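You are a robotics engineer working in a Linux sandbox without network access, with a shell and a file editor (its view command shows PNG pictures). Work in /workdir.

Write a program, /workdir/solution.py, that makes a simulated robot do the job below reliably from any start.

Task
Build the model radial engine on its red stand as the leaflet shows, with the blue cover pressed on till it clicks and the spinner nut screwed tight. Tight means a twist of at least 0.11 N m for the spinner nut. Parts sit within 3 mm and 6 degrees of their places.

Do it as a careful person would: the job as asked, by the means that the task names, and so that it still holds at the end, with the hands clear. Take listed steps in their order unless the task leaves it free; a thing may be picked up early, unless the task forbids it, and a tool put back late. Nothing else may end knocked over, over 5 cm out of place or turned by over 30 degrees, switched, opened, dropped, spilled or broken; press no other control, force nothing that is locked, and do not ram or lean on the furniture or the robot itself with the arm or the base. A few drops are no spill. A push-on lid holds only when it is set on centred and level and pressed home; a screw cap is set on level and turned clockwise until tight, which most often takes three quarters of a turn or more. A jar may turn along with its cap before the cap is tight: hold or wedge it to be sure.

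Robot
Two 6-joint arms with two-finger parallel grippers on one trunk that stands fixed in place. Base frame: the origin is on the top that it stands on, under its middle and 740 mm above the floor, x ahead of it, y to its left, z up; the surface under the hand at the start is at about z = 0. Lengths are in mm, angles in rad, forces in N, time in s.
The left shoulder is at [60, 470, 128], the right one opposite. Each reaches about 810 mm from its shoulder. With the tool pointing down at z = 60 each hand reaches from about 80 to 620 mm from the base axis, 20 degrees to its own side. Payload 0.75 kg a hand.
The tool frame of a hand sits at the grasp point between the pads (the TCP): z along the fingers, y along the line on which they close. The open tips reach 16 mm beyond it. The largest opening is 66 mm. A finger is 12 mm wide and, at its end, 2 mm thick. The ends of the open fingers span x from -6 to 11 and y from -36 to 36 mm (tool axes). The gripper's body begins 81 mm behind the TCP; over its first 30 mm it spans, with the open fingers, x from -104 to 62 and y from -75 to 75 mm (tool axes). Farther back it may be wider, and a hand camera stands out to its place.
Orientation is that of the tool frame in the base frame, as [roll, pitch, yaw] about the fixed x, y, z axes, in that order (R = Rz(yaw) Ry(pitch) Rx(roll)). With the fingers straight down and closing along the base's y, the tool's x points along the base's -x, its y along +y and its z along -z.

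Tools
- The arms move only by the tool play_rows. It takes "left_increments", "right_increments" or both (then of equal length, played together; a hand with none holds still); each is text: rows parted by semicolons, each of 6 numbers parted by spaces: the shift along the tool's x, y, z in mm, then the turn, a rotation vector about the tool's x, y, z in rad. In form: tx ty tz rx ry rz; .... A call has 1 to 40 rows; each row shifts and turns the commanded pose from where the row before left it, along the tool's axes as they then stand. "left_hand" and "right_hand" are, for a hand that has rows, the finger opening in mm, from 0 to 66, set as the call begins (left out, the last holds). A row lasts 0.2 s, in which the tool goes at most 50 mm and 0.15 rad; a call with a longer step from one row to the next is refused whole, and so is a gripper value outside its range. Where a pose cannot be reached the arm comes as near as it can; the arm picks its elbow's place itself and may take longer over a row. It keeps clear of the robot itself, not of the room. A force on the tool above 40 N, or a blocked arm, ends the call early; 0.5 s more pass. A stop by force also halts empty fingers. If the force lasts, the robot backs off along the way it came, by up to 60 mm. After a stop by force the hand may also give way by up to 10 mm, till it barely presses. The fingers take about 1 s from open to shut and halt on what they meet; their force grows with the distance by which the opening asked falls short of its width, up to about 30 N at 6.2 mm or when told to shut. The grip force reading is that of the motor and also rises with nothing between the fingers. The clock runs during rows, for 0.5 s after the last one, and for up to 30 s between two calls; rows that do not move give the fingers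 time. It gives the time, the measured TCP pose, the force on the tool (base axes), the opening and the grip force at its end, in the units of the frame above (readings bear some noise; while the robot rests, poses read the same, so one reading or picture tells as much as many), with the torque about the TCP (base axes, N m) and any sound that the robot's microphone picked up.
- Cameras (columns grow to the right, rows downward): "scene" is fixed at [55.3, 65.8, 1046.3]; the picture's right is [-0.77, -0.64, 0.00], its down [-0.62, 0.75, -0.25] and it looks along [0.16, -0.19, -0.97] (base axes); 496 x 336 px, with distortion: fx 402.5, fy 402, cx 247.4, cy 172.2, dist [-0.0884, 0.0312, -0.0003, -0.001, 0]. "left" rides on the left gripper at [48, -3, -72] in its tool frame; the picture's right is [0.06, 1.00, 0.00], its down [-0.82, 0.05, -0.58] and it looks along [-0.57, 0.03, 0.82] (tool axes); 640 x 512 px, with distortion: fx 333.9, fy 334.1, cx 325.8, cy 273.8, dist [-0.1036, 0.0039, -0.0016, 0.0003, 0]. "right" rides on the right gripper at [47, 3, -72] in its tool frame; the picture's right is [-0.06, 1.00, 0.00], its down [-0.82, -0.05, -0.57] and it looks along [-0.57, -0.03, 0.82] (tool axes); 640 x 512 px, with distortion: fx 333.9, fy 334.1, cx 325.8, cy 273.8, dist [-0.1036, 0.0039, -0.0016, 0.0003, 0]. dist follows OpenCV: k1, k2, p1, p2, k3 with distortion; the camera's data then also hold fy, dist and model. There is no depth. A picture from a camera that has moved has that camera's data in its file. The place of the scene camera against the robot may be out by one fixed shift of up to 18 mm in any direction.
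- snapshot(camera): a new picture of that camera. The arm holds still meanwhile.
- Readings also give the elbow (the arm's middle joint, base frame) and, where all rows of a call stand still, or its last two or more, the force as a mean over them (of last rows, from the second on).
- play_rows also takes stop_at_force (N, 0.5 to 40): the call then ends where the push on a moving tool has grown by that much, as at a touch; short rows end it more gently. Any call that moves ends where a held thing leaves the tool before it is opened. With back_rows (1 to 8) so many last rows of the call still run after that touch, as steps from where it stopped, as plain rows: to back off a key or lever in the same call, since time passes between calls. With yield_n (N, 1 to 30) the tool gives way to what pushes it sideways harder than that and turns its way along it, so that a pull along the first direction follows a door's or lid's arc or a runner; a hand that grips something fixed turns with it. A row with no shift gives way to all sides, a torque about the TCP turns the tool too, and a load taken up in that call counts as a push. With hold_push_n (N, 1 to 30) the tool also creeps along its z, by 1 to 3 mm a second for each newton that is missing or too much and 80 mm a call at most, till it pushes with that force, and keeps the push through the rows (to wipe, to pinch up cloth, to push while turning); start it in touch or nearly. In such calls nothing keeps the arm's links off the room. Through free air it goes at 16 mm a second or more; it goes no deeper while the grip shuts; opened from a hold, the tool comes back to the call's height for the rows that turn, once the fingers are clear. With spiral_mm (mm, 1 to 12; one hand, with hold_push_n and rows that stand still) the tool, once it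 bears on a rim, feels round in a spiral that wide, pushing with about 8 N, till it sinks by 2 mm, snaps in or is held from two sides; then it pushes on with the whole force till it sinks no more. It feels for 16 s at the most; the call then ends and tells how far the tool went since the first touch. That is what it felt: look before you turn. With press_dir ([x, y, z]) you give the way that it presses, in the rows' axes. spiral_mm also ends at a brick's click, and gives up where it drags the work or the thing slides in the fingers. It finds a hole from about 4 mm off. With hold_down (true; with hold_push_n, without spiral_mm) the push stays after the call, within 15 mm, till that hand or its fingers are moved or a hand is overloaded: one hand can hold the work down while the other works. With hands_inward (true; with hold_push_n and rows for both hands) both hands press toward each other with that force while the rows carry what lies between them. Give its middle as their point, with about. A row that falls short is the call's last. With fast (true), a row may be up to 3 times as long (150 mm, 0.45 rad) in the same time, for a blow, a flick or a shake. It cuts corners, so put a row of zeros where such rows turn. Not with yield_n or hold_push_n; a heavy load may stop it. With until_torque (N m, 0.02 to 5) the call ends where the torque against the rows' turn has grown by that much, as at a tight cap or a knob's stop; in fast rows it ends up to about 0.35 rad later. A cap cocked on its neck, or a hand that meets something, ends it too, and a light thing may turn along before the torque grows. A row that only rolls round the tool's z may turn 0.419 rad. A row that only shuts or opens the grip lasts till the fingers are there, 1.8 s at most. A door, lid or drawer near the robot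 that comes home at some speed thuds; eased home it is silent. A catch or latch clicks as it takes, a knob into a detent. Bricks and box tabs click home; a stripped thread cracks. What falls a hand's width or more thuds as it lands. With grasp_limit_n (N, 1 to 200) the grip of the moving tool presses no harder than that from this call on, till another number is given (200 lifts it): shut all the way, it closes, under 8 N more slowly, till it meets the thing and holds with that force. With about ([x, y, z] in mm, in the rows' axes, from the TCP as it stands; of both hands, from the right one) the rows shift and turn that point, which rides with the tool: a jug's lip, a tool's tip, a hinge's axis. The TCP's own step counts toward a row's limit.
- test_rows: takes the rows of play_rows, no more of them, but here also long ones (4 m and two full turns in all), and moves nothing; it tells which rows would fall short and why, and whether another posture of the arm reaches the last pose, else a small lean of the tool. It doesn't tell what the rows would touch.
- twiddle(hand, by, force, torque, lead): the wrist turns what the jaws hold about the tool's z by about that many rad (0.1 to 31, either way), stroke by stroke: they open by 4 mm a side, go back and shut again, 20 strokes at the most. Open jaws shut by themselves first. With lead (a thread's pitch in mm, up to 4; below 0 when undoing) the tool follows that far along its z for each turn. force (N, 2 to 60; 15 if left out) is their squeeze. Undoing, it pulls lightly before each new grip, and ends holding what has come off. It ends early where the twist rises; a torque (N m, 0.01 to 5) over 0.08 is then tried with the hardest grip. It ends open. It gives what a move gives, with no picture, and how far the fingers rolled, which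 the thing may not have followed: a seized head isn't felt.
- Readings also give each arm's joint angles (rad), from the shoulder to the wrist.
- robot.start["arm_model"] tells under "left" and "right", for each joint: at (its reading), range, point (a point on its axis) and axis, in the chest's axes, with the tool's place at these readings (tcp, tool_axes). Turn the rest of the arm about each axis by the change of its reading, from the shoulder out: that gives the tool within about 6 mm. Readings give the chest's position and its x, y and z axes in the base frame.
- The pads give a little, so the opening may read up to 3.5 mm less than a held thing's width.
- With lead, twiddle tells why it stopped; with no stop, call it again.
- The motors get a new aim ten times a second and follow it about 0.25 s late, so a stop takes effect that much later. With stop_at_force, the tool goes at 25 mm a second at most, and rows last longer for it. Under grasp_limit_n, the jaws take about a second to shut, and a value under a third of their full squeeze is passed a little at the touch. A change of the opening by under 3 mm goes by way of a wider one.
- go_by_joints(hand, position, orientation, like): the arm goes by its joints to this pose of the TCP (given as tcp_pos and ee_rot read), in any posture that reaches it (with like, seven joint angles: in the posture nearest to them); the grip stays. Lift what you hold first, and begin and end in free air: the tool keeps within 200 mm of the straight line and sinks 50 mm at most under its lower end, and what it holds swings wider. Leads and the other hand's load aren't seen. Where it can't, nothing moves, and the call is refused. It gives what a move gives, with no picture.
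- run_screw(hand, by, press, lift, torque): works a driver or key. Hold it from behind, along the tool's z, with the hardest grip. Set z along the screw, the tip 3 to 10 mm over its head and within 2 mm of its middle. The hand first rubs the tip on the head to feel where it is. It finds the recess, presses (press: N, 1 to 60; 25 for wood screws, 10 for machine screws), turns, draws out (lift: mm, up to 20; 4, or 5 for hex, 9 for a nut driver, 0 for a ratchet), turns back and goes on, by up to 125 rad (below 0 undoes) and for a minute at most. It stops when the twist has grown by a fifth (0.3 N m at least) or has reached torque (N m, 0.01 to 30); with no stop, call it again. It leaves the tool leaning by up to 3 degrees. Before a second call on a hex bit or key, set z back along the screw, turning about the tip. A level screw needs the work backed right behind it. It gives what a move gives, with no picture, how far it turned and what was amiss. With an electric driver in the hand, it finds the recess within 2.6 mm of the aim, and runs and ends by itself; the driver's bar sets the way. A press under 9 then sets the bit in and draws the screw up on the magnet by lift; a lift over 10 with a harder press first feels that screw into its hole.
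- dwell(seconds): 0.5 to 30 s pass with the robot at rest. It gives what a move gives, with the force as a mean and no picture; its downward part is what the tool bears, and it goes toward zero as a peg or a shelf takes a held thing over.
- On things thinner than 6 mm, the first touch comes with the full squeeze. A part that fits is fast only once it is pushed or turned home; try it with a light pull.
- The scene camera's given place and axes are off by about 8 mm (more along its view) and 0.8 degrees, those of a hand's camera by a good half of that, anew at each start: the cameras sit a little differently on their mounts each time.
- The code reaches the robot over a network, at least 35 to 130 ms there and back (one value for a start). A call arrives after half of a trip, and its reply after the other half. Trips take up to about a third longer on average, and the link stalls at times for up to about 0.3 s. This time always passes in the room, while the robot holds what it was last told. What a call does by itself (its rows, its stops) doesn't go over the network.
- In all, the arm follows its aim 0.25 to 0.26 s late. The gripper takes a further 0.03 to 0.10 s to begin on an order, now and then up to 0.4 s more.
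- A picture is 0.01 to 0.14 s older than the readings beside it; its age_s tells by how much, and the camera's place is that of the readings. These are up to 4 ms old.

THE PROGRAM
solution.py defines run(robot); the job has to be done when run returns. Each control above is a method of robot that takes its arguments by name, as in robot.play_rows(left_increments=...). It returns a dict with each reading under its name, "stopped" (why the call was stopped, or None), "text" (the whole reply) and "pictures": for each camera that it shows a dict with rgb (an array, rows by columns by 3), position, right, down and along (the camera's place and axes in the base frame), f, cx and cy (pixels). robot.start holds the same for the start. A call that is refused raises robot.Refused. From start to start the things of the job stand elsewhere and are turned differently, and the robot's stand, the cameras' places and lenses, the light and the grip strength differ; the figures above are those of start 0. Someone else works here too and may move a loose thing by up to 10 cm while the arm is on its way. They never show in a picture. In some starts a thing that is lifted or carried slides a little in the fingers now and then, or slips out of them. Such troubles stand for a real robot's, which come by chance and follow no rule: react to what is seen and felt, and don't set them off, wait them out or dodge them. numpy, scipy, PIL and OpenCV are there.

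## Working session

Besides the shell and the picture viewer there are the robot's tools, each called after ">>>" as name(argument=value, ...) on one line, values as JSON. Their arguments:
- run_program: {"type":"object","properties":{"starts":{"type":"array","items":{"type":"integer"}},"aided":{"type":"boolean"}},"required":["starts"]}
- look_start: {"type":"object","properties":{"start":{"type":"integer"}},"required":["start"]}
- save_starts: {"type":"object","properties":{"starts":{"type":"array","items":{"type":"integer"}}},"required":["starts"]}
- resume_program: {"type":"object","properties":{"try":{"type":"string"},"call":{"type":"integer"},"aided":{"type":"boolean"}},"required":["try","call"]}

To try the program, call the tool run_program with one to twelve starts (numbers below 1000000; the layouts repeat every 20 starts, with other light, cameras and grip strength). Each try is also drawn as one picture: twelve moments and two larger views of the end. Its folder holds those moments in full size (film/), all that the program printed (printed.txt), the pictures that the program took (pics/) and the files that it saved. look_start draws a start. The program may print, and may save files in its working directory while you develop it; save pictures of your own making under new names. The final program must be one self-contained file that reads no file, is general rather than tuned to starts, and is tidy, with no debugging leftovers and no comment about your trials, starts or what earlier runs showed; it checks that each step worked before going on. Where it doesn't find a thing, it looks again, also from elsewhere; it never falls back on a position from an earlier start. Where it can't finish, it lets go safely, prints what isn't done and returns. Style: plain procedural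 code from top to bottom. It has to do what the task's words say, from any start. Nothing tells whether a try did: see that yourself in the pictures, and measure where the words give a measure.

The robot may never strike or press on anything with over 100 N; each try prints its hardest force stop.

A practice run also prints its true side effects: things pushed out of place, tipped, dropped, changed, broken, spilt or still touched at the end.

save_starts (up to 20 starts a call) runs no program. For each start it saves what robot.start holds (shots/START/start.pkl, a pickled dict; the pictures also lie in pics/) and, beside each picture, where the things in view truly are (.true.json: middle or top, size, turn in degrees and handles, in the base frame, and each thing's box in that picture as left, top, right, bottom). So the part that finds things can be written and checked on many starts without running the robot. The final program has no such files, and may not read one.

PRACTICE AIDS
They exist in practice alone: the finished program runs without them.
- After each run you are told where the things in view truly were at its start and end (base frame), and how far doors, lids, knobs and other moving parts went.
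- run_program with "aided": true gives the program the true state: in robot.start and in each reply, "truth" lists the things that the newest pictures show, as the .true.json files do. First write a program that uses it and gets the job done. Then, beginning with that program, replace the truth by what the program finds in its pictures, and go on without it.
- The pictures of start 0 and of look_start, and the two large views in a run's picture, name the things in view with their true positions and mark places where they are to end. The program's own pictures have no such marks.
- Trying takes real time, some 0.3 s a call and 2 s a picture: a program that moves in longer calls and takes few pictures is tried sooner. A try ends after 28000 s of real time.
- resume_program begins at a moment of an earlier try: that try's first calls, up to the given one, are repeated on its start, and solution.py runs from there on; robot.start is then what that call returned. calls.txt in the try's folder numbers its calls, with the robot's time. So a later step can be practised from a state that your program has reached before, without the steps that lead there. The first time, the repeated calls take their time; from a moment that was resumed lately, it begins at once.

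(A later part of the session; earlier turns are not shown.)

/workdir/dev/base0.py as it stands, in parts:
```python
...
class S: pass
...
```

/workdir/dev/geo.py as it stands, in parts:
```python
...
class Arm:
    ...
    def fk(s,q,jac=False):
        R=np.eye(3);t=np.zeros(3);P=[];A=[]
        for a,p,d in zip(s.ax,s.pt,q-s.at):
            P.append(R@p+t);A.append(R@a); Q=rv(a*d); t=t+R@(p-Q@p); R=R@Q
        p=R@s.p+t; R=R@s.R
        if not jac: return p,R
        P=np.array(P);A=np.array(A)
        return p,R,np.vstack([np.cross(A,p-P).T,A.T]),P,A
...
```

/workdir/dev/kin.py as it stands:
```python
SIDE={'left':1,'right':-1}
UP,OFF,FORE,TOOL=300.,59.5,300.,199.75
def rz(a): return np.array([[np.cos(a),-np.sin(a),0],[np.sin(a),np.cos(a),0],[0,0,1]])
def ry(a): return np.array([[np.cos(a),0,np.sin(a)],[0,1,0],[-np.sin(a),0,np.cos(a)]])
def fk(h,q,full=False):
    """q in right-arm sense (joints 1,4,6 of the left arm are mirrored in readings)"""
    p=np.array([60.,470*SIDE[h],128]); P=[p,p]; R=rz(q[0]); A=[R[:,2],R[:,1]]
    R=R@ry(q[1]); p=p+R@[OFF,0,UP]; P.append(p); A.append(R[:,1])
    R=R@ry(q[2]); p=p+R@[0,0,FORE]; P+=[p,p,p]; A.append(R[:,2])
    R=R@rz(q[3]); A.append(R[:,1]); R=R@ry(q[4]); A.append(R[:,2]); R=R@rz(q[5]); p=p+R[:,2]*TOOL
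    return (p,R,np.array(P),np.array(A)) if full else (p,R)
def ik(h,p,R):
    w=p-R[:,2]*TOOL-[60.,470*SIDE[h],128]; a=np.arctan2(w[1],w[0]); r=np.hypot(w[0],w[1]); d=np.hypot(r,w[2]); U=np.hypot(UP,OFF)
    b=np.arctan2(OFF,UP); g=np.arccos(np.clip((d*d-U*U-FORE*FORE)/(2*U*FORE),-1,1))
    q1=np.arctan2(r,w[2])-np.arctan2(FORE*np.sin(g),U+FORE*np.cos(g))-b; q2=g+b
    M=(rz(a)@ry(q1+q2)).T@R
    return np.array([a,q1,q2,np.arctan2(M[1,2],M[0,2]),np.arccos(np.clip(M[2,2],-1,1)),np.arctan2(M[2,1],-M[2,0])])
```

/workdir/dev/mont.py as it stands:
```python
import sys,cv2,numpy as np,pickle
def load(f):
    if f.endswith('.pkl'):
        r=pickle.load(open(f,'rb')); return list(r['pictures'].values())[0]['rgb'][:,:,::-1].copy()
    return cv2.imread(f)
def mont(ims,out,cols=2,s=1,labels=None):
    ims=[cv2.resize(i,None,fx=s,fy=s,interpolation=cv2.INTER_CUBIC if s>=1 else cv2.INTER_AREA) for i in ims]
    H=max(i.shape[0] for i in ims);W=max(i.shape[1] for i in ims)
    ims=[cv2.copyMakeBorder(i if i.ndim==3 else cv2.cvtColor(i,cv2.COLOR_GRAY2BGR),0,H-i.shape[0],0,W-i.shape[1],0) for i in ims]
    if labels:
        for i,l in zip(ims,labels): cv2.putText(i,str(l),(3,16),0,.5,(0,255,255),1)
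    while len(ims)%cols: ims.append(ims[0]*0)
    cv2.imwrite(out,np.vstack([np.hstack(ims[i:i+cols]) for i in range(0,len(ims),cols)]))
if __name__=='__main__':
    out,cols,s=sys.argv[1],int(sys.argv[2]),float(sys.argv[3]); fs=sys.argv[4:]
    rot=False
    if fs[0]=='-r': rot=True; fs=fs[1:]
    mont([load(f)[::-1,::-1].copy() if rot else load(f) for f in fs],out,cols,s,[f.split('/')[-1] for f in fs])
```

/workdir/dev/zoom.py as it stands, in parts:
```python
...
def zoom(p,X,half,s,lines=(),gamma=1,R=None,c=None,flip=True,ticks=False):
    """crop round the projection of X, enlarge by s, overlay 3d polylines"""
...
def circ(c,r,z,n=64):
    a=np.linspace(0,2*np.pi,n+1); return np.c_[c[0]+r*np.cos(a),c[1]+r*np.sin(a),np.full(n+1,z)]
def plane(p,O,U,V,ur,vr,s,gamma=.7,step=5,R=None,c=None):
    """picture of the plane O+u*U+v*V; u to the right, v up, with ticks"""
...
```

View /workdir/v/a.png

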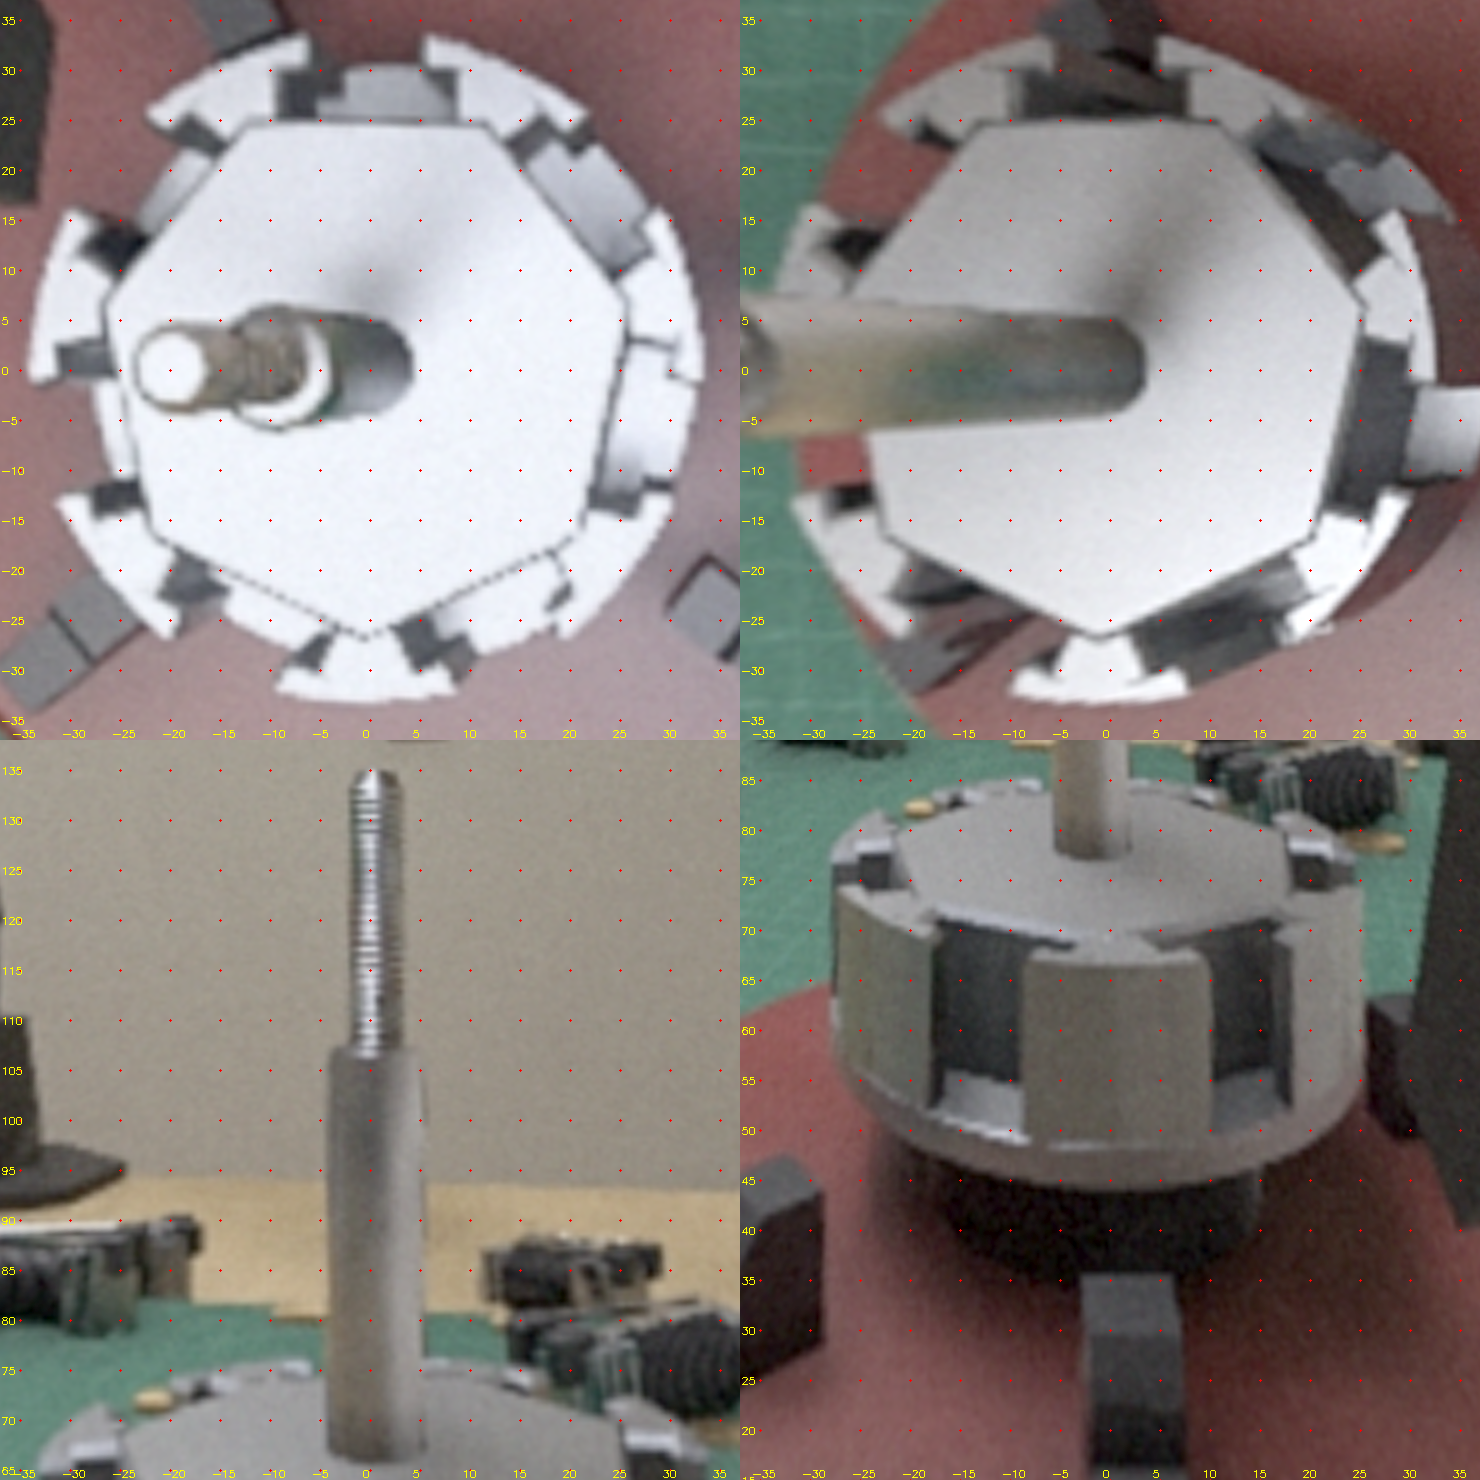

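```bash
cd /workdir/dev; python3 - <<'EOF'
from zoom import *
from mont import mont
P=pickle.load(open('pics4.pkl','rb'))
def ax(d): a=np.radians(d); return np.array([np.cos(a),np.sin(a),0]),np.array([-np.sin(a),np.cos(a),0])
u,v=ax(27); O=np.array([240,259,0.]); u2,v2=ax(33); O2=np.array([155,127,0.]); u3,v3=ax(107); O3=np.array([159,7,0.])
print(P['cyl2']['c'],P['cyl5']['c'],P['cyl7']['c'])
ims=[plane(P['cyl2'],O+[0,0,z],u,v,(-36,36),(-20,20),11) for z in(20,27)]+[plane(P['cyl4'],O+[0,0,z],u,v,(-36,36),(-20,20),11) for z in(20,27)]
ims+=[plane(P['cyl5'],O2+[0,0,z],u2,v2,(-36,36),(-20,20),11) for z in(12,22)]
ims+=[plane(P['cyl6'],O2+[0,0,22],u2,v2,(-36,36),(-20,20),11),plane(P['cyl7'],O3+[0,0,20],u3,v3,(-36,36),(-20,20),11)]
mont(ims,'../v/a.png',2,1,['2 z20','2 z27','4 z20','4 z27','5 z12','5 z22','6 z22','7 z20'])
EOF
```

```text
[193.35 262.73 114.38] [150.32 129.14 149.49] [221.68  -4.2  198.69]
```

View /workdir/v/a.png

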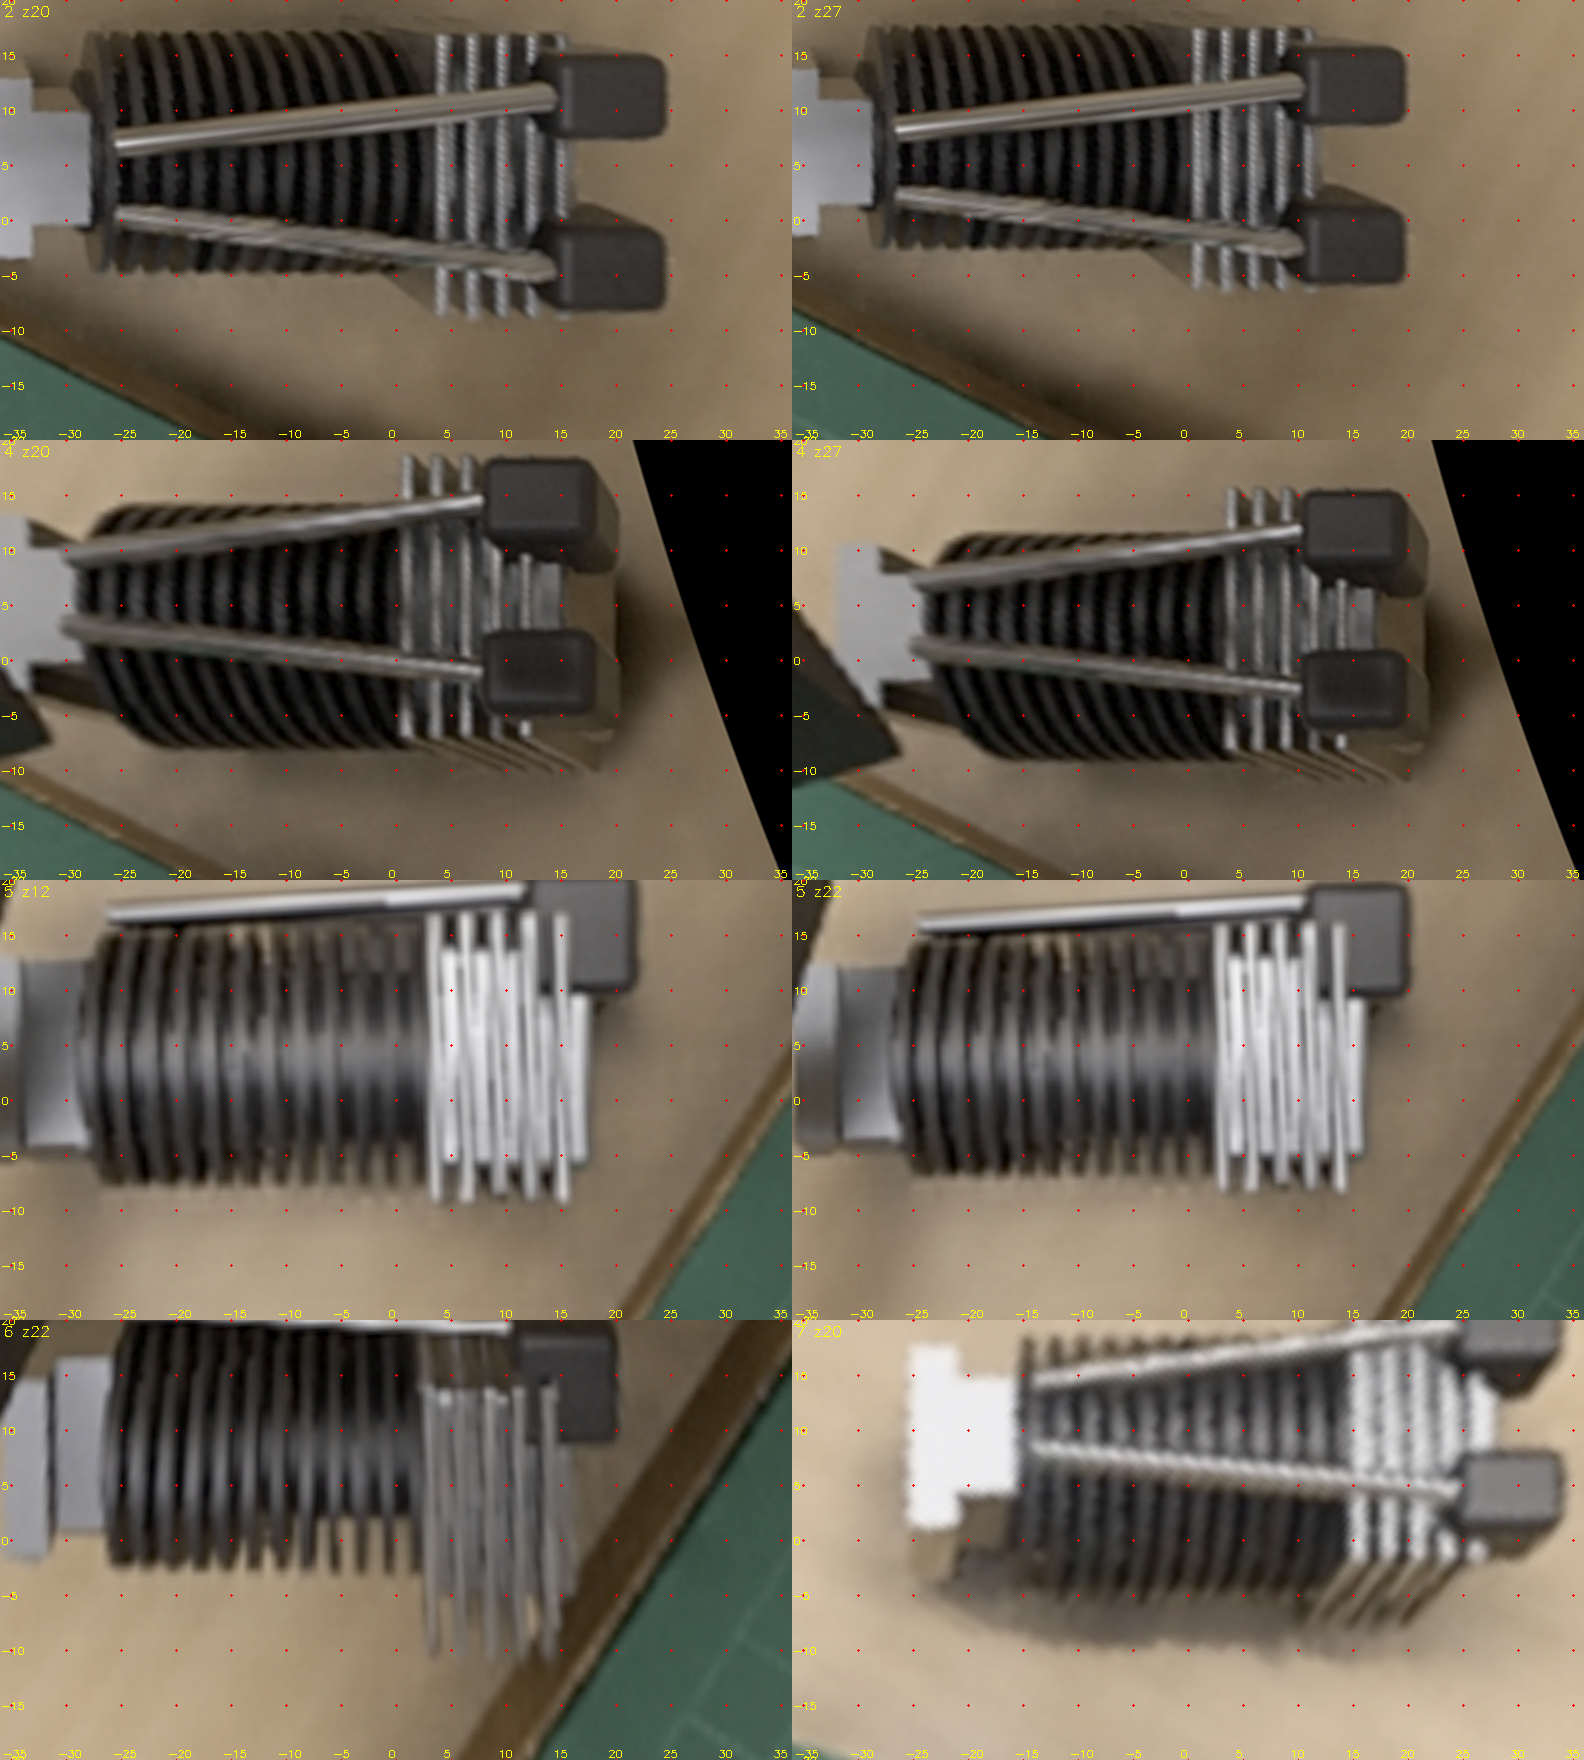

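```bash
cd /workdir
cd dev; python3 - <<'EOF'
import pickle
from geo import *
exec(open('kin.py').read())
np.set_printoptions(precision=3,suppress=True,linewidth=170)
def torques(h,q):
    p,R,P,A=fk(h,q,True)
    pts=[(1,(P[1]+P[2])/2+0,.8),(2,P[2]+(P[3]-P[2])*.55,.85),(5,P[3]+R[:,2]*80,.9)]
    t=np.zeros(6)
    for j,x,m in pts:
        for i in range(j+1): t[i]+=np.cross((x-P[i])/1000,[0,0,-9.81*m])@A[i]
    return t
for s in(3,12):
  D=pickle.load(open(f'../runs/005_start{s}/fric.pkl','rb'))
  for k in (0,2):
    E=[d for d in D if d['tag']=='stair%d'%k]; T=[];L=[]
    for d in E:
        p,R,P,A=fk('left',d['q'],True); J=np.vstack([np.cross(A,p-P).T/1000,A.T])
        T.append(J.T@np.r_[d['F'],d['T']]); L.append(d['qc']-d['q'])
    T=np.array(T);L=np.array(L)
    print(s,k,'kp',np.array([np.polyfit(L[:,j],T[:,j],1)[0] for j in range(6)]).round(0),'corr',np.array([np.corrcoef(L[:,j],T[:,j])[0,1] for j in range(6)]).round(2),'tau range',(np.percentile(T,90,0)-np.percentile(T,10,0))/2,'zero lag',np.array([np.polyval(np.polyfit(T[:,j],L[:,j],1),0) for j in range(6)])*1000,'g',torques('left',E[0]['q'])[1:3])
for s in (3,12):
  K=pickle.load(open(f'kin{s}.pkl','rb'))
  for h in('left','right'):
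    E=[k for k in K if k['h']==h and abs(k['qc']-k['q']).max()<.06]
    T=np.array([torques(h,k['q']) for k in E]); L=np.array([k['q']-k['qc'] for k in E]); S=np.sign([k['qc']-k['qprev'] for k in E])
    for j in range(6):
        X=np.c_[np.ones(len(E)),T[:,j],S[:,j]]; c=np.linalg.lstsq(X,L[:,j],rcond=None)[0]
        print(s,h,j,c*1000,'res %.1f'%(np.std(L[:,j]-X@c)*1000),'T',T[:,j].min().round(2),T[:,j].max().round(2),'S',S[:,j].mean().round(2))
EOF
```

```text
3 0 kp [ -38.   16. -483.  -51. -479.  -11.] corr [-0.48  0.19 -0.91 -0.76 -0.89 -0.79] tau range [0.304 1.201 4.541 0.283 2.818 0.075] zero lag [ -0.838 -16.108  -4.729   0.163   0.046  -1.155] g [5.473 3.767]
3 2 kp [ -26.   48. -600.  -49. -395.  -10.] corr [-0.38  0.78 -0.96 -0.65 -0.92 -0.66] tau range [0.222 0.818 4.437 0.263 2.833 0.08 ] zero lag [ -0.545 -18.185  -5.003   0.468  -0.69   -1.123] g [3.561 3.452]
12 0 kp [ -70.   18. -594.  -59. -298.  -15.] corr [-0.63  0.23 -0.92 -0.84 -0.83 -0.74] tau range [0.327 1.039 4.038 0.323 2.657 0.089] zero lag [ -0.081 -13.341  -5.61   -0.017   0.519  -0.34 ] g [5.436 3.767]
12 2 kp [ -29.   40. -485.  -40. -378.   -4.] corr [-0.39  0.79 -0.94 -0.69 -0.81 -0.24] tau range [0.206 0.636 4.028 0.303 2.678 0.098] zero lag [ -0.752 -18.258  -4.5    -1.045  -1.07   -0.088] g [3.563 3.462]
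3 left 0 [-0.701  0.    -3.128] res 1.9 T 0.0 0.0 S 0.23
3 left 1 [-1.841  1.682 -1.841] res 8.0 T 4.59 9.15 S 1.0
3 left 2 [-51.052  13.577  -2.651] res 11.6 T 3.29 4.1 S -0.38
3 left 3 [-2.046  9.105 -3.042] res 2.5 T -0.25 0.17 S -0.15
3 left 4 [ 3.943 -1.58  -2.159] res 5.9 T -0.22 0.21 S 0.15
3 left 5 [-1.735  0.    -5.51 ] res 4.3 T -0.0 0.0 S 0.08
3 right 0 [-0.048  0.    -2.95 ] res 1.5 T 0.0 0.0 S 0.08
3 right 1 [ 0.941 -0.255  0.941] res 5.8 T 4.55 8.83 S 1.0
3 right 2 [17.205 -1.338 -7.235] res 5.5 T 3.54 4.08 S -0.62
3 right 3 [ 2.216 14.009 -2.015] res 2.0 T -0.22 0.19 S 0.15
3 right 4 [-2.176 19.84  -3.461] res 4.3 T -0.17 0.12 S 0.0
3 right 5 [-0.489  0.    -5.944] res 2.9 T -0.0 0.0 S -0.15
12 left 0 [-0.83   0.    -3.101] res 1.7 T 0.0 0.0 S 0.23
12 left 1 [-2.001  1.75  -2.001] res 7.1 T 4.6 9.15 S 1.0
12 left 2 [-34.609   9.223  -2.837] res 9.9 T 3.29 4.1 S -0.38
12 left 3 [-0.791 17.882 -1.624] res 1.6 T -0.25 0.17 S -0.15
12 left 4 [ 3.902 10.086 -2.351] res 5.1 T -0.22 0.21 S 0.15
12 left 5 [-1.447  0.    -5.38 ] res 4.5 T -0.0 0.0 S 0.08
12 right 0 [ 0.368  0.    -2.621] res 1.2 T 0.0 0.0 S 0.08
12 right 1 [ 2.865 -0.832  2.865] res 6.2 T 4.56 8.84 S 1.0
12 right 2 [33.871 -5.717 -9.812] res 6.7 T 3.54 4.08 S -0.62
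12 right 3 [ 1.112 14.507 -2.042] res 2.0 T -0.22 0.19 S 0.15
12 right 4 [-2.1   36.131 -2.562] res 3.8 T -0.17 0.12 S 0.0
12 right 5 [-0.797  0.    -5.946] res 2.5 T -0.0 0.0 S -0.15
```

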